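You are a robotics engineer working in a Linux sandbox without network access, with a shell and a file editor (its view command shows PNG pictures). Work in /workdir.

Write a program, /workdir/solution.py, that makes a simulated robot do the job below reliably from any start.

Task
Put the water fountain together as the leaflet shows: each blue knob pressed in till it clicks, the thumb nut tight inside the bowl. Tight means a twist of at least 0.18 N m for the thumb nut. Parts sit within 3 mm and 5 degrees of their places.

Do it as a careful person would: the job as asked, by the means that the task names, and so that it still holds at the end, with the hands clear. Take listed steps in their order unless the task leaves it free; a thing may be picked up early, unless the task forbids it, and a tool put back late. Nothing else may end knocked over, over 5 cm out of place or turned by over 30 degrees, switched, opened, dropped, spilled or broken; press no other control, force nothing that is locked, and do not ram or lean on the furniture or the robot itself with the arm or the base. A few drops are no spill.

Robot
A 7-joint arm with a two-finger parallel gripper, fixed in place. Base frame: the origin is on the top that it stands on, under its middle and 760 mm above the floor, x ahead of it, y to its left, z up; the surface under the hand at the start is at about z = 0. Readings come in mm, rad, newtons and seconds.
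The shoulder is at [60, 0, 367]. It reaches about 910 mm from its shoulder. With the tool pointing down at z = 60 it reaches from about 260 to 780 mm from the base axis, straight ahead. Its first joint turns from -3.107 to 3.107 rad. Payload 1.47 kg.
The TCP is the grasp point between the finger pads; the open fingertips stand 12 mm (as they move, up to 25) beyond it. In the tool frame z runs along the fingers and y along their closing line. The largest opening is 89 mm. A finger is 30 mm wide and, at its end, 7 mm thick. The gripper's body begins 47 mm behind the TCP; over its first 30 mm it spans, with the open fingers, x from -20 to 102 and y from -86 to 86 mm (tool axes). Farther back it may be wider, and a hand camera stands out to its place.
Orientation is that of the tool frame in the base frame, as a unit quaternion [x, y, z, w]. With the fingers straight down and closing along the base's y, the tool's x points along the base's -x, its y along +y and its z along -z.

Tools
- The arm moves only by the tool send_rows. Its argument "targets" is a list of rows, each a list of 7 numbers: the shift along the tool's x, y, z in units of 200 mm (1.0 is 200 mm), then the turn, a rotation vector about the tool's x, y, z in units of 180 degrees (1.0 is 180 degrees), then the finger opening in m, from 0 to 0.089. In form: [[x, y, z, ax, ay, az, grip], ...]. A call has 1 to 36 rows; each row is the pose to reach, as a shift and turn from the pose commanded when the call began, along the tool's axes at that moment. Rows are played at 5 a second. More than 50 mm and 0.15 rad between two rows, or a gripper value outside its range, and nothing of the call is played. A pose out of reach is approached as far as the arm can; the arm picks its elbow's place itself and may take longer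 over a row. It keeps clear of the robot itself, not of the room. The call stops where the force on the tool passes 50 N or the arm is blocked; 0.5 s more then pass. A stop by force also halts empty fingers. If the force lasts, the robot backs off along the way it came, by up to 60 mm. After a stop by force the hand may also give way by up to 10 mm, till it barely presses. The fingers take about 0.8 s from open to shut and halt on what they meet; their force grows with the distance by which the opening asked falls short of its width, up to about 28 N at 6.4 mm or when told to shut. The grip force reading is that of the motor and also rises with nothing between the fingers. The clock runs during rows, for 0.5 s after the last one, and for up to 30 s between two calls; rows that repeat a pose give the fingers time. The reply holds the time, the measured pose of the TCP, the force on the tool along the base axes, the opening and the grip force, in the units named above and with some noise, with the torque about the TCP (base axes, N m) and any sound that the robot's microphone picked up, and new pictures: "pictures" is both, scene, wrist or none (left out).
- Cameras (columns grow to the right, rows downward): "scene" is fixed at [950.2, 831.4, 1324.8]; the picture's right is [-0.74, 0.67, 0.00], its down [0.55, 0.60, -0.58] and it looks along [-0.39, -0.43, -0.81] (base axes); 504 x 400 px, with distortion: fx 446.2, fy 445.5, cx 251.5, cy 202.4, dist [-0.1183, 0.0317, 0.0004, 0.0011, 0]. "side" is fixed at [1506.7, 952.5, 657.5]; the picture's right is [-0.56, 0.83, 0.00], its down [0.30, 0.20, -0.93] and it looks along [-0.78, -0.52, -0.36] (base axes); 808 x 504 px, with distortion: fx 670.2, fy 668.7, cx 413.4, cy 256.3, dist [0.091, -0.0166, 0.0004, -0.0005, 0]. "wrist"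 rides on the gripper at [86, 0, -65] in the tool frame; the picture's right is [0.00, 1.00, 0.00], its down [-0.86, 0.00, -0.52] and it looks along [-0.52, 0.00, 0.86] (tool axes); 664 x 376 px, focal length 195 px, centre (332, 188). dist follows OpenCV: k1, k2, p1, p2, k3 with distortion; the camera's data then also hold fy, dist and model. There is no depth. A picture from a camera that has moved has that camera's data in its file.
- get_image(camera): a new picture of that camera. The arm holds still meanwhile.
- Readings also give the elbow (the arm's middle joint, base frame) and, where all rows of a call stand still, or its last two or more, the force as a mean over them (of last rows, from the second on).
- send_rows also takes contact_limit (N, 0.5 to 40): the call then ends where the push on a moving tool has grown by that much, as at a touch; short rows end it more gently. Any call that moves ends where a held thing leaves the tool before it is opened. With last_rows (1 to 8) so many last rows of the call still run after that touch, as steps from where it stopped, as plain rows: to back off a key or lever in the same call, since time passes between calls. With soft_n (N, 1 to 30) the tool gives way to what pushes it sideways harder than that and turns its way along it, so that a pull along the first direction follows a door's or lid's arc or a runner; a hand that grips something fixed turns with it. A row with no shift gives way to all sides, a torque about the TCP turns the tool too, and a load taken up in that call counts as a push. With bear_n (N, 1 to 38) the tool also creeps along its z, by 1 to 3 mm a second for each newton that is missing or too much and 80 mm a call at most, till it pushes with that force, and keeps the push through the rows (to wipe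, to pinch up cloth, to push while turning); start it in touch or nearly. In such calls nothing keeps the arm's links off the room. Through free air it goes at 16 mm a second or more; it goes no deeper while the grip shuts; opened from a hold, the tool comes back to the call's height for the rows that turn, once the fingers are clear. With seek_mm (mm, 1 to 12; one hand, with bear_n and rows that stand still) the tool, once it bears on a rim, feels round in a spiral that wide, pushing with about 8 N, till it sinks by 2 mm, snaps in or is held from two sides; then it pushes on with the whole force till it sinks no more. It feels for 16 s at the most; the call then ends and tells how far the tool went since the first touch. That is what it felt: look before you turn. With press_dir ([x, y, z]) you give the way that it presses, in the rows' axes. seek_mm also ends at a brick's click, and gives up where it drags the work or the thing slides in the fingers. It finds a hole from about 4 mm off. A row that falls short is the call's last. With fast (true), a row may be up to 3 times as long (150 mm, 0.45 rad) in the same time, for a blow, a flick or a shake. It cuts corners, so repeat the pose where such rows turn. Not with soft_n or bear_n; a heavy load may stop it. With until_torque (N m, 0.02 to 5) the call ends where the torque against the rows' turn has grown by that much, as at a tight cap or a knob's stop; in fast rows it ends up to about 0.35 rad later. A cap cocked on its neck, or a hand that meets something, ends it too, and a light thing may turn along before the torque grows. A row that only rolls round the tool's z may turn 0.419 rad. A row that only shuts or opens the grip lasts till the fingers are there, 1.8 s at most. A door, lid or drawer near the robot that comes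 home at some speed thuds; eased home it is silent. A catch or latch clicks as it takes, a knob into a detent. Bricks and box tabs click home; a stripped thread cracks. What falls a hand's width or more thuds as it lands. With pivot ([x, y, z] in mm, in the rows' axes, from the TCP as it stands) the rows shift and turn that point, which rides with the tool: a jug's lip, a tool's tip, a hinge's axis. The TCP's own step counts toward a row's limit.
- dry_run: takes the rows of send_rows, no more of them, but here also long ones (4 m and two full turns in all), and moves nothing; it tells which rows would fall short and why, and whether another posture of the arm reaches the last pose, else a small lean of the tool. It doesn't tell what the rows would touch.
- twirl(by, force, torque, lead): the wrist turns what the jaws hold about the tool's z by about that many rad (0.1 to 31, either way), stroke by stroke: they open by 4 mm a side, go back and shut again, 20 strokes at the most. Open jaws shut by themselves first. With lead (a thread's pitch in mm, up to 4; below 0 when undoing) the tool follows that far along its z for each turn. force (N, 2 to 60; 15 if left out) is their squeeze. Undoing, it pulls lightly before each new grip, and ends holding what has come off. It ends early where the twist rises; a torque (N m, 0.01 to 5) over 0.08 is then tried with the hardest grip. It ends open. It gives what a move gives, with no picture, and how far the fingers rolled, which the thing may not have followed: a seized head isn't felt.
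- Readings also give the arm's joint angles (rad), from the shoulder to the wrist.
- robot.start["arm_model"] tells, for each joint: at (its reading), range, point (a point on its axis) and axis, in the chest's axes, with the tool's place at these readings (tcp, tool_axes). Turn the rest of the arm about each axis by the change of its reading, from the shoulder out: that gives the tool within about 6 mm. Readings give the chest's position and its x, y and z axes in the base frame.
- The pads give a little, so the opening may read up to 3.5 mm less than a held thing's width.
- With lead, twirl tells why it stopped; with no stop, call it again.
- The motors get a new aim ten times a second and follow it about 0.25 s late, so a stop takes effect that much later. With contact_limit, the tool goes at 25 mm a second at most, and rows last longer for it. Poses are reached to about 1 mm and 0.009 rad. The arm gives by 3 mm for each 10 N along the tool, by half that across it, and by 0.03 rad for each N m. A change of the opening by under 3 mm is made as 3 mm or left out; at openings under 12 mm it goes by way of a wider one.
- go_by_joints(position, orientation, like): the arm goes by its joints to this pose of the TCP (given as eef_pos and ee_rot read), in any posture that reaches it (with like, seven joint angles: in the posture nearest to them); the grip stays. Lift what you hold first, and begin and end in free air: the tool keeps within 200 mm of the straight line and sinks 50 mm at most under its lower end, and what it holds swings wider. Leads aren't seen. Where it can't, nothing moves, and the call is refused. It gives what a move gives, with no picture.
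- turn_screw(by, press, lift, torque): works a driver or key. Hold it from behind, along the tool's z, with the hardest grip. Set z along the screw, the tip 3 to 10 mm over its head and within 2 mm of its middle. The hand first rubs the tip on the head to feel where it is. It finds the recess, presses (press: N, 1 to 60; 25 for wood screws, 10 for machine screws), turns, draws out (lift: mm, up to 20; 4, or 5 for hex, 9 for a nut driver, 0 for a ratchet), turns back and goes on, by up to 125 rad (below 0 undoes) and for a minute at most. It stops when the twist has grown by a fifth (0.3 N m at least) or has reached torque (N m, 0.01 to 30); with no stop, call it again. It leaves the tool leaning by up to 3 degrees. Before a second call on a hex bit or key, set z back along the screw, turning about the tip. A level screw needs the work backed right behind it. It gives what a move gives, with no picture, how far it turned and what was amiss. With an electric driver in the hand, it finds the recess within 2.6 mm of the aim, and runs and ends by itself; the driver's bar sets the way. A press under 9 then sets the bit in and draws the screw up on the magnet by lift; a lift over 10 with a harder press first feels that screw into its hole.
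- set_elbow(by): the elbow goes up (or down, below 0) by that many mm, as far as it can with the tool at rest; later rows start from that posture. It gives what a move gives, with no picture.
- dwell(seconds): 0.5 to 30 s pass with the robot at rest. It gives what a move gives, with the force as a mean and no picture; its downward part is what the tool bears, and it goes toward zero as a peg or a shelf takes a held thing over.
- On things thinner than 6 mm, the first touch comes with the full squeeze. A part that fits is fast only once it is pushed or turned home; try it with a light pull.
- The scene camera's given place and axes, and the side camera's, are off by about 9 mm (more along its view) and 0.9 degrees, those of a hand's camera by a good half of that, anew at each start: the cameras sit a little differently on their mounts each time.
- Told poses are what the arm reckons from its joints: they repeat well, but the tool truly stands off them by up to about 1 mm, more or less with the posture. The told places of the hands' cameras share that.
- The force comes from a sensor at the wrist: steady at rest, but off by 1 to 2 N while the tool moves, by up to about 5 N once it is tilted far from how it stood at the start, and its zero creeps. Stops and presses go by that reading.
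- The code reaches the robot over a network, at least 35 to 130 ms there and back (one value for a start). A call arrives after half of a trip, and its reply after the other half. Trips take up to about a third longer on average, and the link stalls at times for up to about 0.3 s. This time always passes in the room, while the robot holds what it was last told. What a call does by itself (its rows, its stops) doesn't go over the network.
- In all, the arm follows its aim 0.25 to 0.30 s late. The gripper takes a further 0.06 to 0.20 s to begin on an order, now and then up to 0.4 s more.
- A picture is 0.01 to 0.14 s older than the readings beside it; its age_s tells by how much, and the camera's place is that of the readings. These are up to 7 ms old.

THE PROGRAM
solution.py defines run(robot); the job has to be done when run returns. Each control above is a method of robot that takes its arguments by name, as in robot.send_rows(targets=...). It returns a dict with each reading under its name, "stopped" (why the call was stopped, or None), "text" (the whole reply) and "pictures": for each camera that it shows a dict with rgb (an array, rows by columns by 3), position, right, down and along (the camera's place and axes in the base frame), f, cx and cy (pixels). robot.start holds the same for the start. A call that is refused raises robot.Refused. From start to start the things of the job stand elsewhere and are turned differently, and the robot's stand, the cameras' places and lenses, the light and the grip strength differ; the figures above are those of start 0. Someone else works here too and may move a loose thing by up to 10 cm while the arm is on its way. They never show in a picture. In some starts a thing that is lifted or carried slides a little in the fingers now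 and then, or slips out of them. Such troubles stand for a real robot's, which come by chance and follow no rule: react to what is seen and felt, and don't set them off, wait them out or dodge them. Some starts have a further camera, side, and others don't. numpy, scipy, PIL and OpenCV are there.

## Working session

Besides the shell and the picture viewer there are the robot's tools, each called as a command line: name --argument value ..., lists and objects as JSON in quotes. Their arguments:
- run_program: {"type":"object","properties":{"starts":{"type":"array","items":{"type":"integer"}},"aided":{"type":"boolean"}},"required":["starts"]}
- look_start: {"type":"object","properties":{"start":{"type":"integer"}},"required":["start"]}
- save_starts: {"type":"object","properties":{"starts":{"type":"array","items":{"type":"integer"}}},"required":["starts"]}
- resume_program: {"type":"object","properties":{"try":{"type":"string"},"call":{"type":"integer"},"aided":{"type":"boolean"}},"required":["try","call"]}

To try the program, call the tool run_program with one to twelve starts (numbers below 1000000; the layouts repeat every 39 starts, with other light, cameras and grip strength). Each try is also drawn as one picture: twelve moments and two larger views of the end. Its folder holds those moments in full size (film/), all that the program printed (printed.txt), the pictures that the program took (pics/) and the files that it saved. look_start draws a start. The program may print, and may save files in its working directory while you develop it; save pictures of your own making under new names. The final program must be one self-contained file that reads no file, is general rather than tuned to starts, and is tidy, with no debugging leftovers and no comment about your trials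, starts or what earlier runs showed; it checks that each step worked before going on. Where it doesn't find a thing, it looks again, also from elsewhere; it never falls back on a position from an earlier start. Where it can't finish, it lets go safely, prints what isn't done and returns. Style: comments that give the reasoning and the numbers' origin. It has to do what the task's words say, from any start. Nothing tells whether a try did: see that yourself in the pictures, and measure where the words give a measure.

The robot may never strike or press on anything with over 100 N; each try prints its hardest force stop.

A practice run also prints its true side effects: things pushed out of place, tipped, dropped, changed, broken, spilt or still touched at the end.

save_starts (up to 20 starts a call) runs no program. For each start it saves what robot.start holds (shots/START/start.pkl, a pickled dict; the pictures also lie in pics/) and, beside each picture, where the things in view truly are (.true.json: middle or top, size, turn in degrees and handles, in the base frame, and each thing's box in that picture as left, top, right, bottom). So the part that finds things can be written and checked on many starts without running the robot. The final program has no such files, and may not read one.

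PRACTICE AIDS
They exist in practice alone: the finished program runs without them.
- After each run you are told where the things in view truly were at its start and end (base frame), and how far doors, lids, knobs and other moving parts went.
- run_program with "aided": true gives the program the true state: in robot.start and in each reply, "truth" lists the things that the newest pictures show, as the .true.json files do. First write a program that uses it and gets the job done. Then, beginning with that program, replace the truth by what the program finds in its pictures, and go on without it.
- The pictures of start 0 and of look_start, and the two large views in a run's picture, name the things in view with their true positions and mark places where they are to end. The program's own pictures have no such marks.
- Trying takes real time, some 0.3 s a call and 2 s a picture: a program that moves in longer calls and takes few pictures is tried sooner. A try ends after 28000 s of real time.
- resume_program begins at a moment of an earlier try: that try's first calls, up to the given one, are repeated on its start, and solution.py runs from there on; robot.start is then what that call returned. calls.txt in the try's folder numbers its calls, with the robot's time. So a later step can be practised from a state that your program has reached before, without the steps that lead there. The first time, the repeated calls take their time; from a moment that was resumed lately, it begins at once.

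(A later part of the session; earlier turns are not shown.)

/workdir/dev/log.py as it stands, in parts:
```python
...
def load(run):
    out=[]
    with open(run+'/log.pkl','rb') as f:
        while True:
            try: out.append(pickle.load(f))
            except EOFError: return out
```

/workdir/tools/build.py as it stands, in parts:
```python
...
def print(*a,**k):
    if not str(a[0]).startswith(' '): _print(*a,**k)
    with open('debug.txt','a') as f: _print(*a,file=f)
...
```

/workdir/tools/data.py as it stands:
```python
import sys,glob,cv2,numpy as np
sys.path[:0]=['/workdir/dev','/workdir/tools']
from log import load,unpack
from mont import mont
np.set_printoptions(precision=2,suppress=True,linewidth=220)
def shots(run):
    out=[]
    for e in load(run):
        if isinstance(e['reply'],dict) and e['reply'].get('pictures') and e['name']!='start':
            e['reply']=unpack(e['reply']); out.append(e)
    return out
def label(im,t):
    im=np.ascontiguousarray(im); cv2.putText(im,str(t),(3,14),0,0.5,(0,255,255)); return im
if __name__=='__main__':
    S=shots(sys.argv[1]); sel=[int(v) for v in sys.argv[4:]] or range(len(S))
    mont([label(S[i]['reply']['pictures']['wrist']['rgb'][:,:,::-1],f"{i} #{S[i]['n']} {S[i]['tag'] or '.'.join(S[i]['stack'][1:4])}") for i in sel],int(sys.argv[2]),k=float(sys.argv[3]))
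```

```bash
cd /workdir && cat src/5_grasp.py src/6_bench.py
```

```text
# --------------------------------------------------------------------------------- grasps

class Grasp:
    """How the hand takes a part: the part's pose in the tool frame, the opening and the widths to expect."""

    def __init__(self, pose, tips, yaw, width, tilt=0.0, play=7.0, penalty=0.0, narrowest=None):
        self.hold = inverse(pointing_down(tips, yaw, tilt) @ shift(0, 0, -fingertip(narrowest or width))) @ pose
        self.opening, self.penalty = round(width + 2 * play), penalty
        self.widths = ((narrowest or width) - 3, width + 3)     # the pads give by up to 3 mm

    def tool(self, pose):
        return pose @ inverse(self.hold)


def top_grasps(kind, pose):
    """Grasps from straight above, for a part that stands as it will sit."""
    place, yaws = pose[:3, 3], np.arange(0, 360, 15)
    if not upright(pose):
        return []
    if kind == "cross":                 # between the arms, which the fingers' edges line up
        return [Grasp(pose, place + 25 * UP, bearing(pose[:3, 0]) + yaw, 44) for yaw in yaws[3::6]]
    if kind == "bowl":                  # it is wider than the jaws open, so by its wall
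        return [Grasp(pose, place + 62 * heading(yaw) + 55 * UP, yaw + side, 5, play=9)
                for yaw in yaws for side in (-90, 90)]
    height, width = {"knob": (17, 22.6), "washer": (1.8, 42), "nut": (29, 29),
                     "sieve": (12, 16), "lid": (46, 23)}[kind]
    return [Grasp(pose, place + height * UP, yaw, width, play=play, penalty=penalty)
            for yaw in yaws for play, penalty in ((7, 0), (3.5, 0.5))]


def leaning_grasps(kind, pose):
    """Grasps of a lying knob or nut by its head, from which the wrist can bring it upright.

    The fingers lean towards the part's lower end, their lowest corner 2 mm over the table. On a
    knob their front corner stays 2 mm behind the collar's underside, clear of the socket. The nut
    is to be stood on the table, which the camera only clears with a lean of 47 degrees or more.
    """
    if not lies(pose):
        return []
    head = (pose @ shift(0, 0, 25 if kind == "knob" else 39))[:3, 3] - ROUND[kind][-1][0] * UP
    yaw, grasps = bearing(-pose[:3, 2]), []
    width, best, tilts = (22.6, 28, (4, 12, 20, 28, 36)) if kind == "knob" else (29, 50, (47, 53, 59))
    for tilt, (play, penalty) in itertools.product(tilts, ((6, 0), (3, 0.5))):
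        ahead = 11 - 15 * np.cos(np.radians(tilt)) if kind == "knob" else 6
        tips = head + ahead * heading(yaw) + (2 + 15 * np.sin(np.radians(tilt))) * UP
        grasps.append(Grasp(pose, tips, yaw, width, tilt, play, penalty + abs(tilt - best) / 40))
    return grasps


def freeing_grasps(kind, pose):
    """Grasps that only serve to lay a knob or nut somewhere else, from a tight place or its head.

    Across a lying part or end to end is best. At a slant, the part turns as the fingers close.
    """
    if upright(pose):
        return []
    (radius, low, high, _), grasps = ROUND[kind][-1], []
    head, points = (pose @ shift(0, 0, (low + high) / 2))[:3, 3], carry(pose, skin(kind)[:, :3])
    floor, first = points[:, 2].min(), bearing(pose[:3, 2] if lies(pose) else pose[:3, 0])
    # From its head it is turned by 90 degrees; over the table the hand can lean from -40 to 58.
    tilts, asides = ((-25, 0, 25), range(-12, 13, 4)) if lies(pose) else ((-36, 54), [0])
    for yaw in range(0, 360, 15):
        way, closing = heading(first + yaw), heading(first + yaw + 90)
        across = (points - head) @ closing if lies(pose) else np.array([-radius, radius])
        middle = head * [1, 1, 0] + (across.min() + across.max()) / 2 * closing
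        skew = abs((yaw + 45) % 90 - 45) / 20 + 0.5 * abs(np.sin(np.radians(yaw))) if lies(pose) else 0
        for aside, tilt, play in itertools.product(asides, tilts, (5, 2.5)):
            tips = middle + aside * way + (floor + 2.5 + 15 * np.sin(np.radians(abs(tilt)))) * UP
            penalty = skew + abs(aside) / 12 + abs(tilt) / 40 + (5 - play) / 5
            grasps.append(Grasp(pose, tips, first + yaw, np.ptp(across), tilt, play, penalty, 2 * radius))
    return grasps


HOVER, CLOSE = 105.0, 35.0      # the hand looks at a part from these heights over the grasp


def rate(model, poses, balls, obstacles, least=1.0, above=HOVER):
    """How good each tool pose is, coming from above: clear of things and easy for the arm.

    -inf marks one that comes nearer to something than least, or that the arm cannot take.
    """
    poses = np.array(poses)
    gap = np.min([clearance(raised(poses, part * above), balls, obstacles, table=False)
                  for part in (0, 0.2, 0.45, 0.7, 1)], 0)
    body = balls[balls[:, 3] > 15]      # fingers may come near the table, the hand's body may not
    usable = np.flatnonzero((gap >= least) & (clearance(poses, body, []) > 4))
    scores = np.full(len(poses), -np.inf)
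    if len(usable):
        joints, cost = model.postures(poses[usable])
        lifts = np.isfinite(model.postures(raised(poses[usable], above))[1])
        cost[~lifts | (model.link_gaps(joints, obstacles) < 0)] = np.inf
        scores[usable] = -cost - 5 / (2 + np.minimum(gap[usable], 20))
    return scores


def rate_grasps(model, grasps, thing, obstacles):
    """Rates grasps of a thing; on the hand's way down, nothing may hide it from the camera."""
    tools, mark = np.array([grasp.tool(thing.pose) for grasp in grasps]), mark_of(thing.kind, thing.pose)
    eyes, along = carry(tools, CAMERA_AT[None]), np.linspace(0, 0.8, 12)[:, None]
    sight = np.hstack([(eyes + height * UP) * (1 - along) + mark * along for height in (HOVER, CLOSE)])
    plain, scores = gaps(sight, np.array([5.0]), obstacles) > 0, np.full(len(grasps), -np.inf)
    openings = np.array([grasp.opening for grasp in grasps])
    for opening in set(openings[plain]):
        same = plain & (openings == opening)
        scores[same] = rate(model, tools[same], hand(opening), obstacles)
    return scores - [grasp.penalty for grasp in grasps]


# ------------------------------------------------------------------ what is where on the table

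# How many there are of each thing, in an order that finds the most telling ones first.
KINDS = {"foot": 1, "lid": 1, "cross": 1, "bowl": 1, "sieve": 1, "nut": 1, "holder": 1,
         "washer": 1, "knob": 4, "leaflet": 1}
STOCK = {kind: count for kind, count in KINDS.items() if kind in ROUND}
# Under this match a thing is taken not to be there. Small things blur, so they match less well.
LEAST_MATCH = {"foot": 0.32, "lid": 0.3, "cross": 0.25, "bowl": 0.22, "sieve": 0.4, "washer": 0.38,
               "nut": 0.25, "knob": 0.12, "holder": 0.28, "leaflet": 0.2}
FAINT_MATCH = 0.1       # does for a part that the hand or other parts half hide
# What a small part that falls may come to lie on: the height and radius of each such floor.
FLOORS = {"sieve": (3, 52), "bowl": (4.5, 42), "foot": (20, 68), "holder": (20, 105)}
WIDE = ("bowl", "sieve", "lid")         # these may come to lie cocked, on a rim or on another part
ON_FOUNTAIN = 50.0      # any floor over this height is a seat on the fountain

# The leaflet's order. For each part: the height of its seat over the table; how far over the seat
# it is clear of what it goes onto (the stud ends at 160, the bowl's rim at 220); and how far over
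# the seat it may seem to be and still have gone on, which is well under where it would stick.
# The nut's seat is where it sinks to on the stud's end, before it is screwed down.
Seat = collections.namedtuple("Seat", "height clear slack")
SEATS = {"cross": Seat(99, 57, 6), "knob": Seat(125, 22, 2.5), "washer": Seat(137, 35, 5),
         "bowl": Seat(145, 27, 5), "nut": Seat(157.5, 77, 2.2), "sieve": Seat(204, 28, 5),
         "lid": Seat(216, 20, 2.5)}

# Camera places and yaws that between them see all the table that the arm reaches.
SURVEY = [((330, 520, 430), 15), ((400, 230, 430), 0), ((400, -40, 430), 0), ((320, -330, 430), -15),
          ((640, -150, 290), -50), ((640, 300, 290), 50)]
# Before the first look, anything as tall as the foot or the leaflet may stand anywhere.
UNKNOWN = [box(np.eye(4), (-100, -700, 0), (800, 900, 165)), box(np.eye(4), (-100, 230, 0), (180, 900, 240))]
# Someone may have moved a loose part, so the hand travels over the tallest, the bowl.
LOOSE_LAYER = box(np.eye(4), (-100, -700, 0), (800, 900, 60))


class Thing:
    def __init__(self, kind, pose, floor=0.0):
        self.kind, self.pose, self.floor, self.seated = kind, pose, floor, kind == "foot"


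class Bench:
    """What is known of the things, and the looking that keeps it true."""

    def __init__(self, arm):
        self.arm, self.things, self.refuted = arm, [], []
        self.held, self.hold = None, None       # the part in the hand and its pose in the tool frame
        self.wood, self.mount = None, np.eye(4)

    def all(self, kind, seated=None):
        return [thing for thing in self.things if thing.kind == kind and seated in (None, thing.seated)]

    def one(self, kind):
        return self.all(kind)[0]

    def lacking(self):
        return [kind for kind, count in STOCK.items() if len(self.all(kind)) < count]

    def seats(self, kind):
        """The free seats for a kind of part."""
        if kind != "knob":
            return [raised(self.one("foot").pose, SEATS[kind].height)]
        cross = raised(self.one("cross").pose, SEATS[kind].height - SEATS["cross"].height)
        return [cross @ socket for socket in SOCKETS
                if all(apart(cross @ socket, knob.pose) > 30 for knob in self.all(kind, seated=True))]

    # ---- getting about

    def obstacles(self, *but):
        return STAND + [solid for thing in self.things if thing not in (self.held, *but)
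                        for solid in solids(thing.kind, thing.pose)]

    def balls(self, opening):
        """The hand with what it holds."""
        if not self.held:
            return hand(opening)
        part = skin(self.held.kind)
        part[:, :3] = carry(self.hold, part[:, :3])
        return np.vstack([hand(opening), part])

    def go(self, goal):
        obstacles = self.obstacles() + ([LOOSE_LAYER] if self.all("foot") else UNKNOWN)
        if not self.arm.travel(goal, self.balls(self.arm.width), obstacles):
            raise Trouble(f"the arm did not get through ({self.arm.stopped or 'out of reach'})")

    def look(self):
        self.arm.send([np.eye(4)], pictures="wrist")
        picture = self.arm.reply["pictures"]["wrist"]
        if self.wood is None:
            self.wood = wood_colour(picture)
        return View(picture, self.arm.pose, self.arm.width, self.wood, self.mount)

    def look_from(self, poses, first=False):
        """A picture from the easiest of some tool poses, or from the first that can be taken."""
        scores = rate(self.arm.model, poses, hand(self.arm.width), self.obstacles(), least=12, above=30)
        if not np.isfinite(scores.max()):
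            raise Trouble("there is no room to look")
        self.go(poses[np.argmax(np.isfinite(scores) if first else scores)])
        return self.look()

    def glance(self, poses):
        """A picture from the first of some tool poses that can be taken, as a list: it may be empty."""
        try:
            return [self.look_from(poses, first=True)]
        except Trouble:
            if self.arm.stopped:
                raise
            return []

    def tour(self, aside):
        views = []
        for place, yaw in SURVEY:       # the pole behind the arm or the fountain may be in the way
            views += self.glance([looking_from(np.add(place, aside) + other, yaw)
                                  for other in ((0, 0, 0), (50, 0, 0), (100, 0, 50))])
        if len(views) < 3:
            raise Trouble("the arm cannot look over the table")
        return views

    # ---- finding things

    def uncluttered(self, views, floor, *but):
        """The views without what known things cover, unless one of them is the floor to search."""
        covers = [hull for thing in self.things if thing not in but and not floor
                  for hull in hulls(thing.kind, thing.pose)]
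        return [view.past(covers) for view in views]

    def rests(self, kind, place, floor):
        """How a part may rest on a floor with its mark at a place."""
        if floor > ON_FOUNTAIN:
            return [(shift(0, 0, floor), 90 if kind == "cross" else 0)]
        rests = [(raised(rest, floor), period) for rest, period in RESTS[kind]]
        for holder in self.all("holder") if kind == "knob" else ():
            along, across, _ = carry(inverse(holder.pose), np.array([place]))[0]
            if np.abs(along) < 150 and np.hypot(along % HOLE_PITCH - HOLE_PITCH / 2, across) < 12:
                rests.append(IN_HOLDER)
        return rests

    def search(self, kind, views, floor=0.0, middle=(0, 0), reach=np.inf):
        """Adds the things of a kind that the views show on a floor and that are not known yet."""
        count, views = KINDS[kind], self.uncluttered(views, floor)
        if kind in STOCK:
            places = likely_places(kind, views, count - len(self.all(kind)) + 3, floor, middle, reach)
            found = [best_rest(kind, place[:2], steepest(views, place), self.rests(kind, place, floor))
                     for place in places]
        else:
            found = [search_long(kind, views)]
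        for pose, score in sorted(found, key=lambda one: -one[1]):
            if (len(self.all(kind)) < count and score * self.trust(kind, pose) > LEAST_MATCH[kind]
                    and self.has_room(kind, pose)):
                self.things.append(Thing(kind, pose, floor))

    def trust(self, kind, pose):
        """A find has to match better where a close look saw none."""
        return 0.7 ** sum(thing.kind == kind and apart(thing.pose, pose) < 20 for thing in self.refuted)

    def has_room(self, kind, pose):
        """A find lies inside no other thing. Only a washer, of its colour, is ruled out by the holder."""
        taken = [solid for thing in self.things for solid in solids(thing.kind, thing.pose)
                 if thing.kind in STOCK or (thing.kind, kind) == ("holder", "washer")]
        return gaps(mark_of(kind, pose)[None, None], np.zeros(1), taken, table=False)[0] > 0

    def identify(self, views):
        for kind, count in KINDS.items():
            if len(self.all(kind)) < count:
                self.search(kind, views)

    def search_seats(self, kind, views):
        for seat in self.seats(kind):
            seeing = steepest(views, mark_of(kind, seat))
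            seat, least = (centred(kind, seat, seeing), 1) if kind in WIDE else (seat, 2)
            rise, score = gauge(kind, seat, seeing)
            if kind in WIDE: print(" on seat", kind, seat[:2, 3].round(), round(rise, 1), round(score, 2))      # DEBUG
            if score * self.trust(kind, raised(seat, rise)) > least * FAINT_MATCH:
                self.things.append(Thing(kind, raised(seat, rise), seat[2, 3] + rise))

    def search_off_table(self, kind, views):
        """Looks for a part that may have fallen onto another one, or else onto its own seat."""
        for other in list(self.things) if kind in ("knob", "washer", "nut") else ():
            if other.kind in FLOORS and other.pose[2, 3] == 0 and kind in self.lacking():
                self.search(kind, views, FLOORS[other.kind][0], other.pose[:2, 3], FLOORS[other.kind][1])
        if kind in self.lacking():
            self.search_seats(kind, views)

    def find_foot(self, views):
        """Finds how the camera sits on the hand, and the bare foot to a fraction of a mm."""
        self.mount, self.things = calibrate(views), []
        self.identify(views)
        if not self.all("foot"):
            return []
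        # It may be moved meanwhile, so the hand keeps over its stud as if its place were unknown.
        foot, close = self.things.pop(0), []
        place = foot.pose[:3, 3]
        away = bearing(place[:2] - SHOULDER)
        for side in (-1, 1):
            for camera in ((0, 0, 268), 70 * heading(away + 60 * side) + 290 * UP):
                close.append(self.look_from([looking_from(place + camera, away + side * yaw)
                                             for yaw in (60, 75, 90)]))
        self.mount = calibrate(views + close)
        place = fit(RIM, foot.pose, close, foot.pose, (6, 6, 0, 0, 0, 0))[0][:3, 3]
        foot.pose = shift(place) @ turn("z", spigot_yaw(place, close[::2]))
        for view in close:
            self.check_foot(foot, view)
        self.things.append(foot)
        return close

    def check_foot(self, foot, view):
        """Its rim matches by about 0.7 where it is, and by less than half of that 10 mm off."""
        if self.held:
            view = view.past(hulls(self.held.kind, self.arm.pose @ self.hold))
        if likeness(RIM, foot.pose, self.uncluttered([view], 0, foot), 1.2) < 0.3:
            raise Trouble("the foot is not where it was")

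    def follow(self, part, pose, error):
        """A part of the fountain is seen at a pose; a shift within the view's error is none."""
        if apart(pose, part.pose) < error:
            pose = shift(part.pose[:3, 3] - pose[:3, 3]) @ pose
        move = pose @ inverse(part.pose)
        for thing in self.things:
            if thing.seated:
                thing.pose = move @ thing.pose

    def follow_foot(self, views):
        """Finds the foot again, which may have been pushed or moved with all that is on it."""
        foot = self.one("foot")
        place = foot.pose[:3, 3]
        starts = [shift(other[:2] - place[:2], 0) @ foot.pose
                  for other in [place, *likely_places("foot", views, 3, 0, place[:2], 120)]]
        pose, score = max((fit(RIM, start, views, start, (12, 12, 0, 0, 0, 0)) for start in starts),
                          key=lambda one: one[1])
        print(" foot", np.round(pose[:2, 3] - place[:2], 1), round(score, 2))      # DEBUG
        if score > 2 * FAINT_MATCH:
            self.follow(foot, pose, 3)

    def find_sockets(self):
        """Measures how the cross is turned, for it has some play on the spigot."""
        cross = self.one("cross")
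        place = cross.pose[:3, 3]
        top = self.look_from([looking_from(place + 220 * UP, yaw, 25) for yaw in range(0, 360, 15)])
        pose, score = best_rest("cross", place[:2], [top], self.rests("cross", place, place[2]), cross.pose)
        print(" sockets", round(score, 2), np.round(pose[:2, 3] - place[:2], 1))      # DEBUG
        if score < 2 * FAINT_MATCH:
            raise Trouble("the cross is not where it was")
        self.follow(cross, pose, 2)

    def survey(self, due):
        """Looks over the table, from other places each time, till all parts are found."""
        views, bare = [], due == "cross"
        for aside in ((0, 0, 0), (60, 110, 0), (-50, -110, 0)):
            views += self.tour(aside)
            if bare:
                views += self.find_foot(views)
                bare = not self.all("foot")
            else:
                self.follow_foot(views)
            self.things = [thing for thing in self.things if thing.seated or thing.kind == "leaflet"]
            if due == "knob":           # one left in a socket would pass for one on the table behind it
                self.search_seats(due, views)
            self.identify(views)
            if not self.lacking():
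                return
        if bare:
            raise Trouble("the foot is not to be seen")
        self.search_off_table(due, views)

    def refit(self, thing, view):
        """Measures a loose thing anew, however it rests; False if it is not where it was."""
        views, place = self.uncluttered([view], thing.floor, thing), mark_of(thing.kind, thing.pose)
        if thing.kind == "holder":
            pose, score = fit(LOOKS["holder"], thing.pose, views, thing.pose, (6, 6, 0, 0, 0, 3))
        else:
            pose, score = best_rest(thing.kind, place[:2], views,
                                    self.rests(thing.kind, place, thing.floor), thing.pose)
        there = score > (FAINT_MATCH if thing.floor else LEAST_MATCH[thing.kind])
        if there:
            thing.pose = pose
        return there

    def refine(self, thing, views):
        """Measures a part more closely; False if the last view does not show it there."""
        views, pieces = self.uncluttered(views, thing.floor, thing), looks(thing.kind, thing.pose)
        spans = (3, 3, 0, 0, 0, 8 if thing.kind == "cross" or lies(thing.pose) else 0)
        thing.pose = fit(pieces, thing.pose, views, shift(mark_of(thing.kind, thing.pose)), spans)[0]
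        print(" near", thing.kind, np.round([likeness(pieces, thing.pose, [v], 1.2) for v in views], 2))      # DEBUG
        return likeness(pieces, thing.pose, views[-1:], 1.2) > FAINT_MATCH

    def watch(self, view, target):
        """Brings the target and the loose things beside it up to date from a picture.

        What is not where it was is searched for in the picture. A neighbour that is not found
        there is left in its old place, to be on the safe side.
        """
        gone = []
        for thing in self.things:
            if thing.seated or thing.kind == "leaflet":
                continue
            mark = mark_of(thing.kind, thing.pose)[None]
            plain = view.steepness(mark)[0] > 0.7 and self.uncluttered([view], thing.floor, thing)[0].shows(mark)[0]
            if (thing is target or plain) and not self.refit(thing, view):
                gone.append(thing)
        if target in gone:
            self.refuted.append(target)
        if gone:
            self.things = [thing for thing in self.things if thing not in gone]
            self.identify([view])
            self.things += [thing for thing in gone if thing is not target
                            and len(self.all(thing.kind)) < KINDS[thing.kind]]
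```

```bash
cd /workdir && cat src/7_job.py; cat tools/build.py
```

```text
# ------------------------------------------------------------------------------------ the job

PITCH, NUT_TRAVEL = 1.25, 8.0           # of the stud's M8 thread; from the nut's seat to the bowl
# N m: well over the 0.18 asked, for all the noise, and under the 0.6 at which the foot turns.
TIGHT, TIGHT_ENOUGH = 0.33, 0.26
# An even spiral of places round the lid's seat: it drops in from about 1.7 mm off.
HOPS = [1.5 * np.sqrt(k) * heading(137.5 * k) for k in range(1, 13)]


def laid(kind, pose):
    """How a part is to rest when it is put aside."""
    return np.eye(4) if upright(pose) and kind != "knob" else RESTS[kind][0][0]


class Job:
    def __init__(self, robot):
        self.arm = Arm(robot)
        self.bench, self.mishaps = Bench(self.arm), (Trouble, robot.Refused)
        self.grasp, self.failed = None, []      # the grasp in use, and tool poses that came to nothing

    # ---- taking and laying down

    def best_grasp(self, things, family, *ignored):
        """The best of a family of grasps on any of the things: its score, the thing and the grasp."""
        best = (-np.inf, None, None)
        for thing in things:
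            grasps = family(thing.kind, thing.pose)
            if grasps:
                scores = rate_grasps(self.arm.model, grasps, thing, self.bench.obstacles(thing, *ignored))
                tries = np.array([sum(alike(grasp.tool(thing.pose), tool, 15, 12) for tool in self.failed)
                                  for grasp in grasps])
                scores -= np.where(tries < 2, tries, np.inf)
                best = max(best, (scores.max(), thing, grasps[scores.argmax()]), key=lambda one: one[0])
        return best

    def choose(self, kind):
        """The next thing to take, its grasp, and how to lay it down (None: it goes to its seat)."""
        things = self.bench.all(kind, seated=False)
        # The nut has to be turned from above, so a lying one is first stood on the table.
        for family, rest in ((top_grasps, None), (leaning_grasps, np.eye(4) if kind == "nut" else None),
                             (freeing_grasps, RESTS[kind][0][0])):
            _, thing, grasp = self.best_grasp(things, family)
            if thing:                   # what may lie cocked on the fountain is levelled on the table
                return thing, grasp, np.eye(4) if kind in WIDE and thing.floor else rest
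        # Each of them is hemmed in, so the nearest other part that opens a way is moved aside.
        others = [thing for thing in self.bench.things if thing.kind in SEATS and not thing.seated]
        for other in sorted(others, key=lambda other: min(apart(other.pose, thing.pose) for thing in things)):
            for family in (top_grasps, freeing_grasps):
                _, thing, grasp = self.best_grasp([other], family)
                if thing and any(self.best_grasp(things, way, other)[1] for way in (top_grasps, freeing_grasps)):
                    return thing, grasp, laid(thing.kind, thing.pose)
        self.failed.clear()
        raise Trouble(f"the fingers cannot get at the {kind}")

    def still_good(self, thing, grasp, planned):
        tool = grasp.tool(thing.pose)
        return thing in self.bench.things and alike(tool, planned, 15, 18) and np.isfinite(
            rate(self.arm.model, [tool], hand(grasp.opening), self.bench.obstacles(thing), least=-1.5)[0])

    def take(self, thing, grasp):
        """Closes the fingers on a part; False if a close look calls for another plan."""
        arm, bench, planned = self.arm, self.bench, grasp.tool(thing.pose)
        self.failed.append(planned)
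        over, views, may_tip = raised(planned, HOVER), [], thing.kind == "knob" and lies(thing.pose)
        if may_tip:                     # only a look from the side tells whether it lies level
            views += bench.glance([raised(over, z) @ shift(0, y, 0) for z in (0, 60) for y in (-80, 80)])
        bench.go(over)
        arm.jaws(grasp.opening)
        views.append(bench.look())
        bench.watch(views[-1], thing)
        if not self.still_good(thing, grasp, planned):
            return False
        arm.line(raised(grasp.tool(thing.pose), HOVER))
        if not arm.line(raised(grasp.tool(thing.pose), CLOSE), contact_limit=6):
            raise Trouble(f"the hand did not get down to the {thing.kind}")
        views.append(bench.look())
        if not bench.refine(thing, views[-2:]) or not self.still_good(thing, grasp, planned):
            arm.line(raised(arm.aim, HOVER - CLOSE))
            return False
        tool = grasp.tool(thing.pose)
        hold = inverse(tool) @ true_rest(thing.pose, views) if may_tip else grasp.hold
        arm.line(raised(tool, CLOSE))
        arm.line(tool, contact_limit=6)
        if apart(arm.pose, tool) > (15 if thing.kind in WIDE else 2.5):     # a cocked part is met sooner
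            raise Trouble(f"the fingers did not get round the {thing.kind}")
        arm.jaws(0)
        if not grasp.widths[0] < arm.width < grasp.widths[1]:
            raise Trouble(f"the fingers closed to {arm.width:.0f} mm on the {thing.kind}")
        arm.holding, bench.held, bench.hold, self.grasp = arm.width, thing, hold, grasp
        self.failed.pop()
        return True

    def rate_places(self, poses, balls):
        return rate(self.arm.model, np.array(poses) @ inverse(self.bench.hold), balls, self.bench.obstacles(), 0)

    def lower(self, pose, clear):
        """Brings the held part over a pose, and down from where it is clear until it touches."""
        arm, bench, tool = self.arm, self.bench, pose @ inverse(self.bench.hold)
        bench.go(raised(tool, clear + 25))
        if pose[2, 3] > ON_FOUNTAIN and bench.held.kind != "knob":      # a leaning hand looks past the foot
            bench.check_foot(bench.one("foot"), bench.look())
        arm.line(raised(tool, -3), contact_limit=4)

    def release(self, pose, rise):
        arm, bench = self.arm, self.bench
        bench.held.pose, bench.held = pose, None
        arm.jaws(self.grasp.opening)
        arm.line(raised(arm.aim, rise), speed=80)

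    def free_spots(self):
        """A few places with much room round them, near the hand and at an easy reach."""
        grid = table_grid(25, 20)
        room = gaps(grid.reshape(-1, 1, 3), np.array([170.0]), self.bench.obstacles(), table=False)
        merit = 1 + (np.minimum(room, 0).reshape(grid.shape[:2])
                     - 0.4 * np.abs(np.linalg.norm(grid[..., :2] - SHOULDER, axis=2) - 500)
                     - 0.05 * np.linalg.norm(grid - self.arm.pose[:3, 3], axis=2)) / 400
        # The table goes on for this far round the foot, and no nearer to the robot.
        merit[(np.abs(grid - self.bench.one("foot").pose[:3, 3] - (95, 0, 0)) > (145, 400, 99)).any(2)] = 0
        return peaks(merit, 25, 70, 6)

    def lay_down(self, rest):
        """Sets the held part down where it can be taken again well, or else back where it was."""
        bench, thing = self.bench, self.bench.held
        rest = min((rest @ turn("z", roll) for roll in range(0, 360, 15)),      # with the hand on top
                   key=lambda rolled: (rolled @ inverse(bench.hold))[2, 2])
        best, place = -np.inf, thing.pose
        for rank, spot in enumerate(self.free_spots()):
            poses = [shift(spot, 0) @ turn("z", yaw) @ rest for yaw in range(0, 360, 20)]
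            for pose, score in zip(poses, self.rate_places(poses, bench.balls(self.grasp.opening)) - rank / 3):
                if score > best and lies(pose):
                    score += 1 + self.best_grasp([Thing(thing.kind, pose)], leaning_grasps)[0]
                if score > best:
                    best, place = score, pose
        if place is thing.pose:
            self.failed.append(place @ inverse(bench.hold))
        self.lower(place, HOVER - 25)
        # A knob that has swung round in the fingers hangs 23 mm lower; any higher, it is on something.
        if (self.arm.pose @ bench.hold)[2, 3] > place[2, 3] + 25:
            raise Trouble(f"something is in the way under the {thing.kind}")
        thing.floor *= place is thing.pose
        self.release(place @ turn("z", bearing(-place[2])) if lies(place) else place, HOVER)    # unrolled

    # ---- putting together

    def bring(self):
        """Brings the held part down onto the seat, and in the turn, that suits the arm best."""
        kind = self.bench.held.kind
        seats = [seat @ turn("z", yaw) for seat in self.bench.seats(kind)
                 for yaw in range(0, 360, 90 if kind == "cross" else 15)]
        scores = self.rate_places(raised(np.array(seats), 3), hand(self.grasp.opening))
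        if not np.isfinite(scores.max()):
            raise Trouble(f"the arm cannot bring the {kind} to its seat")
        self.lower(seats[scores.argmax()], SEATS[kind].clear)
        return seats[scores.argmax()]

    def arrived(self, seat):
        """Whether the held part is down on its seat. It may have slid in the fingers, so also by sight."""
        kind, pose = self.bench.held.kind, self.arm.pose @ self.bench.hold
        reckoned = pose[2, 3] - seat[2, 3]
        seen, score = gauge(kind, raised(pose, -reckoned), [self.bench.look()])
        print(" over", kind, round(reckoned, 1), round(seen, 1), round(score, 2))      # DEBUG
        if reckoned < -12:
            raise Trouble(f"there is no seat under the {kind}")
        return reckoned < 2.5 or (seen < SEATS[kind].slack and score > FAINT_MATCH and kind != "knob")

    def settle(self, seat):
        """Bears on the held part; while that leaves it on a rim, feels round for the way in."""
        arm, kind = self.arm, self.bench.held.kind
        arm.press(7 if kind == "knob" else 4)
        tries = list(HOPS if kind == "lid" else (3, 6))
        while not (arm.clicked or self.arrived(seat)):
            if not tries:
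                raise Trouble(f"the {kind} did not go on")
            if kind == "lid":           # dragged round by its knob, it would tip in the fingers
                tool = shift(tries.pop(0)) @ seat @ inverse(self.bench.hold)
                arm.line(raised(arm.aim, 8))
                arm.line(shift(0, 0, arm.aim[2, 3] - tool[2, 3]) @ tool)
                arm.line(raised(tool, -3), contact_limit=4)
            else:
                arm.press(8, seek_mm=tries.pop(0))

    def click(self):
        """Presses a knob harder step by step, so that it gets no more force than it needs."""
        for newtons in range(10, 39, 4):
            if not self.arm.clicked:
                self.arm.press(newtons)
                if self.arm.clicked: print(" snap", newtons)      # DEBUG
        if not self.arm.clicked:
            raise Trouble("a knob did not click")

    def tighten(self):
        """Turns the nut on in small steps; True once it holds the twist.

        The fingers slip over the knurls with a twist that rises and falls every 30 degrees, so
        in a weak grip the most that a whole such period gives has to do. The hand bears down
        with about 7 N (the arm gives 0.3 mm to a newton), or the foot would creep round too.
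        """
        arm, twists, start = self.arm, [0.0], self.arm.aim
        arm.jaws(0)
        arm.line(raised(start, -2.5))
        while len(twists) < 20 and twists[-1] < TIGHT:
            arm.send([nudge([0, 0, 0.1 * part, 0, 0, part]) for part in (1, 2, 2, 2)])
            twists.append(arm.twist())
        arm.jaws(self.grasp.opening)
        arm.line(start)
        print(" twists", np.round(twists, 2))      # DEBUG
        return max(twists) > TIGHT_ENOUGH

    def screw(self):
        """Runs the nut down, two turns at a time: it takes 6.4."""
        for _ in range(10):
            self.arm.twirl(by=4 * np.pi, force=20, torque=0.25, lead=PITCH)
            if self.arm.stopped and self.tighten():
                return
        raise Trouble("the nut does not get tight")

    def fasten(self, seat):
        """Pushes or screws the held part home, lets go, and looks whether it stays there."""
        arm, thing = self.arm, self.bench.held
        self.settle(seat)
        if thing.kind == "knob":
            self.click()
        if thing.kind == "nut":
            self.screw()
            seat = raised(seat, -NUT_TRAVEL)
        self.release(seat, 30)
        if thing.kind != "knob":        # a knob's click has told more than a picture can
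            views = [self.bench.look()]
            (seen, score), aside = gauge(thing.kind, seat, views), apart(centred(thing.kind, seat, views), seat)
            print(" released", round(seen, 1), round(score, 2), round(aside, 1))      # DEBUG
            # A picture from aslant puts a part that sits right up to 3 mm aside, a cocked one 7.
            if seen > SEATS[thing.kind].slack + 1.5 or aside > 4.5 or score < FAINT_MATCH:
                raise Trouble(f"the {thing.kind} does not sit right")
        thing.seated = True
        arm.line(raised(arm.aim, SEATS[thing.kind].clear))

    def step(self, kind):
        """Does the next thing towards getting a part of this kind on."""
        arm, bench = self.arm, self.bench
        if kind == "knob":
            bench.find_sockets()
        thing, grasp, rest = self.choose(kind)
        if not self.take(thing, grasp):
            print(" replan", kind)      # DEBUG
            return
        if thing.floor > ON_FOUNTAIN and rest is None:      # it may have caught, so it is not pulled at
            self.fasten(min(bench.seats(kind), key=lambda seat: apart(seat, thing.pose)))
        elif not arm.line(raised(arm.aim, HOVER), speed=80):
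            raise Trouble(f"the {thing.kind} did not come up")
        elif rest is None:
            self.fasten(self.bring())
        else:
            self.lay_down(rest)

    def let_go(self):
        """After a mishap: gets the hand empty and clear."""
        arm, bench = self.arm, self.bench
        # The heaviest part weighs 3 N; one that takes more to lift is stuck, and is left there.
        if arm.holding and not arm.line(raised(arm.aim, 20), contact_limit=8) and arm.stopped:
            arm.press(2)
            arm.holding = 0.0
        if not arm.holding:
            bench.held = None
            arm.jaws(arm.width + 8)
        arm.line(raised(arm.aim, np.clip(380 - arm.pose[2, 3], 0, HOVER)), speed=60)
        if arm.holding:
            self.lay_down(laid(bench.held.kind, arm.pose @ bench.hold))

    def put_on(self, kind):
        """Gets all parts of a kind on. After each mishap it looks at everything anew."""
        bench, upsets, upset = self.bench, 0, False
        for _ in range(12 + 6 * STOCK[kind]):
            try:
                if upset:
                    self.let_go()
                if upset or not bench.all(kind, seated=False):
                    bench.survey(kind)
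                if not bench.all(kind, seated=False):
                    raise Trouble(f"no {kind} is to be seen")
                upset = False
                self.step(kind)
            except self.mishaps as mishap:
                print(f"With the {kind}: {mishap}.")
                upsets, upset = upsets + 1, True
            if len(bench.all(kind, seated=True)) == STOCK[kind]:
                return True
            if upsets > 5 + 2 * STOCK[kind]:
                break
        return False

    def withdraw(self):
        """Leaves the hand empty and clear; at worst a held part is set down right where it is."""
        for _ in range(3):
            try:
                return self.let_go()
            except self.mishaps:
                pass
        self.arm.holding = 0.0
        self.arm.line(raised(self.arm.aim, -self.arm.pose[2, 3]), contact_limit=4)
        self.let_go()


def run(robot):
    job, left = Job(robot), list(SEATS)
    while left and job.put_on(left[0]):
        left.pop(0)
    job.withdraw()
    print(f"Not done: the {', '.join(left)} still to go on." if left else "The fountain is put together.")
"""build.py [final|dev|exp FILE]: joins src/*.py into dev/sol.py, and writes solution.py"""
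import sys,glob
src=''.join(open(f).read() for f in sorted(glob.glob('/workdir/src/[0-9]_*.py'))).rstrip('\n')+'\n'
open('/workdir/dev/sol.py','w').write(src)
src=src+'''
_print=print
def print(*a,**k):
    if not str(a[0]).startswith(' '): _print(*a,**k)
    with open('debug.txt','a') as f: _print(*a,file=f)
''' if sys.argv[1:] and sys.argv[1]!='final' else src
mode=sys.argv[1] if len(sys.argv)>1 else None
if mode=='final': open('/workdir/solution.py','w').write(''.join(l for l in src.splitlines(True) if '# DEBUG' not in l))
elif mode=='dev':
    open('/workdir/solution.py','w').write(src+'''
import sys; sys.path.insert(0,'/workdir/dev')
from log import Logged
_run=run
def run(robot): _run(Logged(robot))
''')
elif mode=='exp': open('/workdir/solution.py','w').write(src+"\nimport sys; sys.path.insert(0,'/workdir/dev')\nfrom log import Logged\n"+open(sys.argv[2]).read())
```

```bash
cd /workdir && cat tools/tr.py tools/st.py dev/log.py; python - <<'E'
import pickle
L=pickle.load(open('runs/034_start314/log.pkl','rb'))
print(type(L), len(L))
for i in (335,336,337,338):
    e=L[i]
    print(i, type(e))
    print(str(e)[:1500])
E
```

```text
"""tr.py RUN from to: one line per call"""
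import sys; sys.path.insert(0,'/workdir/tools')
from ds import *
def extra(r): return ' | '.join(l for l in r['text'].split('\n') if l and not l.startswith(('t:','eef_pos','ee_rot','contact_force','moment','width','finger_force','joint angles','elbow','chest','mean force','picture','truth','joints allow')))
def errs(e,kinds=None):
    out=[]
    r=e['reply']
    for k,p,seated,held in e['state']['things']:
        if kinds and k not in kinds and not held: continue
        if held: p=toolpose(r)@e['state']['hold']
        c=(p@shift(0,0,{'knob':17,'nut':24.5,'cross':19,'foot':80,'washer':4,'bowl':37.5,'sieve':16,'lid':32.5,'holder':10,'leaflet':0}[k]))[:3,3]
        L=[t for t in r.get('truth') or [] if NAMES[t['name']]==k]
        if not L: continue
        t=min(L,key=lambda t:np.linalg.norm(t['centre']-c))
        d=np.array(t['centre'])-c
        if np.linalg.norm(d)>150: continue
        s=f"{'*' if held else ''}{k}{d.round(1)} t{t['tilt']:.0f}"
        if k in('cross','foot'): s+=f" y{(t['yaw']-bearing(p[:3,0])+45)%90-45:.1f}"
        out.append(s)
    return ' '.join(out)
if __name__=='__main__':
    L=load(sys.argv[1]); a,b=int(sys.argv[2]),int(sys.argv[3]); kinds=sys.argv[4:] or ['foot']
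    for e in L:
        if not a<=e['n']<=b: continue
        r=e['reply']
        if isinstance(r,str): print('REFUSED',r[:200]); continue
        o={k:v for k,v in e['kw'].items() if k not in('targets','position','orientation','like','press_dir','pictures')}
        print(e['n'],f"{r['t']:.0f}s",'.'.join(e['stack'][-3:]),o or '',np.array(r['eef_pos']).round(1),'F',np.array(r.get('mean force',r['contact_force'])).round(1),'w',r['width'],extra(r)[:230],errs(e,kinds) if r.get('pictures') and e['state'] else '')
"""st.py RUN n: bench state vs truth"""
import sys; sys.path.insert(0,'/workdir/tools')
from ds import *
def show(run,n):
    L=[e for e in load(run) if isinstance(e['reply'],dict)]
    e=L[-1] if n<0 else [e for e in L if e['n']==n][0]
    TT=[]
    for f in L:
        if f['n']<=e['n'] and f['reply'].get('truth'): TT=[t for t in TT if not any(u['name']==t['name'] and (t['name']!='tap knob' or np.linalg.norm(np.subtract(u['centre'],t['centre']))<5) for u in f['reply']['truth'])]+f['reply']['truth']
    for k,p,s,h in e['state']['things']:
        if s: continue
        c=centre(k,p); T=[t for t in TT if NAMES[t['name']]==k]
        t=min(T,key=lambda t:np.linalg.norm(t['centre']-c)) if T else None
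        print(f"  {k}{'*' if h else ''}",c.round(),'up' if upright(p) else 'ly',round(bearing(p[:3,0] if upright(p) else -p[:3,2])),t and (t['centre'],t['yaw'],t['tilt']))
if __name__=='__main__': show(sys.argv[1],int(sys.argv[2]))
"""Logging wrapper (development only): keeps every call and reply, pictures as PNG bytes."""
import pickle, cv2, numpy as np, sys
def pack(d):
    d=dict(d); P={}
    for c,p in (d.get('pictures') or {}).items():
        if c!='wrist': continue
        p=dict(p); p['png']=cv2.imencode('.png',p.pop('rgb'))[1].tobytes(); P[c]=p
    d['pictures']=P; return d
def unpack(d):
    d=dict(d); d['pictures']={c:{**p,'rgb':cv2.imdecode(np.frombuffer(p['png'],np.uint8),1)} for c,p in d.get('pictures',{}).items()}; return d
class Logged:
    def __init__(s,robot):
        s._r=robot; s.start=robot.start; s.Refused=robot.Refused; s.tag=''; s.n=0
        s._f=open('log.pkl','wb'); s._put('start',{},robot.start)
    def _put(s,name,kw,d):
        fr=sys._getframe(2); st=[]
        B=None
        while fr and fr.f_code.co_name!='run':
            st.append(fr.f_code.co_name); o=fr.f_locals.get('self'); fr=fr.f_back
            o=getattr(o,'bench',o)
            if type(o).__name__=='Bench': B=o
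        state=B and dict(things=[(t.kind,t.pose.copy(),t.seated,t is B.held) for t in B.things],mount=B.mount,wood=B.wood,hold=B.hold)
        pickle.dump(dict(state=state,n=s.n,name=name,kw=kw,tag=s.tag,stack=st[::-1],reply=pack(d) if isinstance(d,dict) else d),s._f); s._f.flush()
    def __getattr__(s,name):
        def call(**kw):
            try: d=getattr(s._r,name)(**kw)
            except s._r.Refused as e:
                print('REFUSED',name,str(e)[:200]); s._put(name,kw,str(e)); raise
            s.n+=1; s._put(name,kw,d); s.last=d; return d
        return call
def load(run):
    out=[]
    with open(run+'/log.pkl','rb') as f:
        while True:
            try: out.append(pickle.load(f))
            except EOFError: return out
<class 'dict'> 7Traceback (most recent call last):
  File "<stdin>", line 5, in <module>
KeyError: 335
```

```bash
cd /workdir && python - <<'E'
import sys; sys.path.insert(0,'tools')
from ds import *
L=load('runs/034_start314') if False else None
try:
    L=load('034_start314')
except Exception as ex:
    L=load('runs/034_start314')
for e in L:
    if 328<=e['n']<=340 and isinstance(e['reply'],dict):
        r=e['reply']
        print(e['n'],e['name'],e['stack'][-2:],r['stopped'],np.round(r['joint angles'],2),r['width'],r.get('fingers rolled'))
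        if e['name']=='twirl': print(r['text'])
E
```

```text
328 send_rows ['line', 'send'] None [-0.49  0.61 -0.03  2.09  0.04  0.44 -0.03] 43.9 None
329 send_rows ['jaws', 'send'] None [-0.49  0.61 -0.03  2.09  0.04  0.44 -0.03] 30.0 None
330 send_rows ['line', 'send'] None [-0.48  0.35 -0.05  2.11  0.03  0.68 -0.02] 30.0 None
331 go_by_joints ['go', 'travel'] None [-0.02  0.59 -0.03  1.68  0.02  0.87  0.04] 30.0 None
332 go_by_joints ['go', 'travel'] None [ 0.42 -0.38  0.02  2.45  0.01  1.06  0.11] 30.0 None
333 send_rows ['look', 'send'] None [ 0.42 -0.38  0.02  2.45  0.01  1.06  0.11] 30.0 None
334 send_rows ['line', 'send'] stopped in row 35: the force on the tool changed by as much as was asked; the commanded pose now lies on the row's line, as far along as the tool got [ 0.41 -0.2   0.03  2.62  0.01  0.72  0.11] 30.0 None
335 send_rows ['press', 'send'] None [ 0.41 -0.2   0.03  2.62  0.01  0.72  0.11] 30.0 None
336 send_rows ['look', 'send'] None [ 0.41 -0.2   0.03  2.62  0.01  0.72  0.11] 30.0 None
337 twirl ['screw', 'twirl'] the arm has no room for the strokes [-0.82 -0.59  1.25  2.58  0.74  0.92  3.06] 30.0 3.142
t: 632.7
eef_pos: [380.4, 150.0, 210.5]
ee_rot: [0.023, 1.0, 0.002, 0.002]
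contact_force: [-0.3, -0.3, 0.0]
moment: [0.0, -0.08, 0.0]
width: 30.0
finger_force: 28.3
joint angles: [-0.815, -0.593, 1.255, 2.576, 0.737, 0.916, 3.065]
elbow: [-7.2, 144.0, 619.0]
chest position: [-0.0, -0.1, 367.1]
chest axes: [[1.0, 0.0, 0.0], [0.0, 1.0, 0.0], [0.0, 0.0, 1.0]]
fingers rolled: 3.142
strokes: 8
stopped: the arm has no room for the strokes
338 send_rows ['jaws', 'send'] None [-0.82 -0.59  1.25  2.58  0.74  0.92  3.06] 30.0 None
339 send_rows ['line', 'send'] None [-0.82 -0.59  1.25  2.58  0.74  0.92  3.06] 30.0 None
340 send_rows ['tighten', 'send'] None [-0.82 -0.59  1.25  2.58  0.74  0.92  3.06] 30.0 None
```

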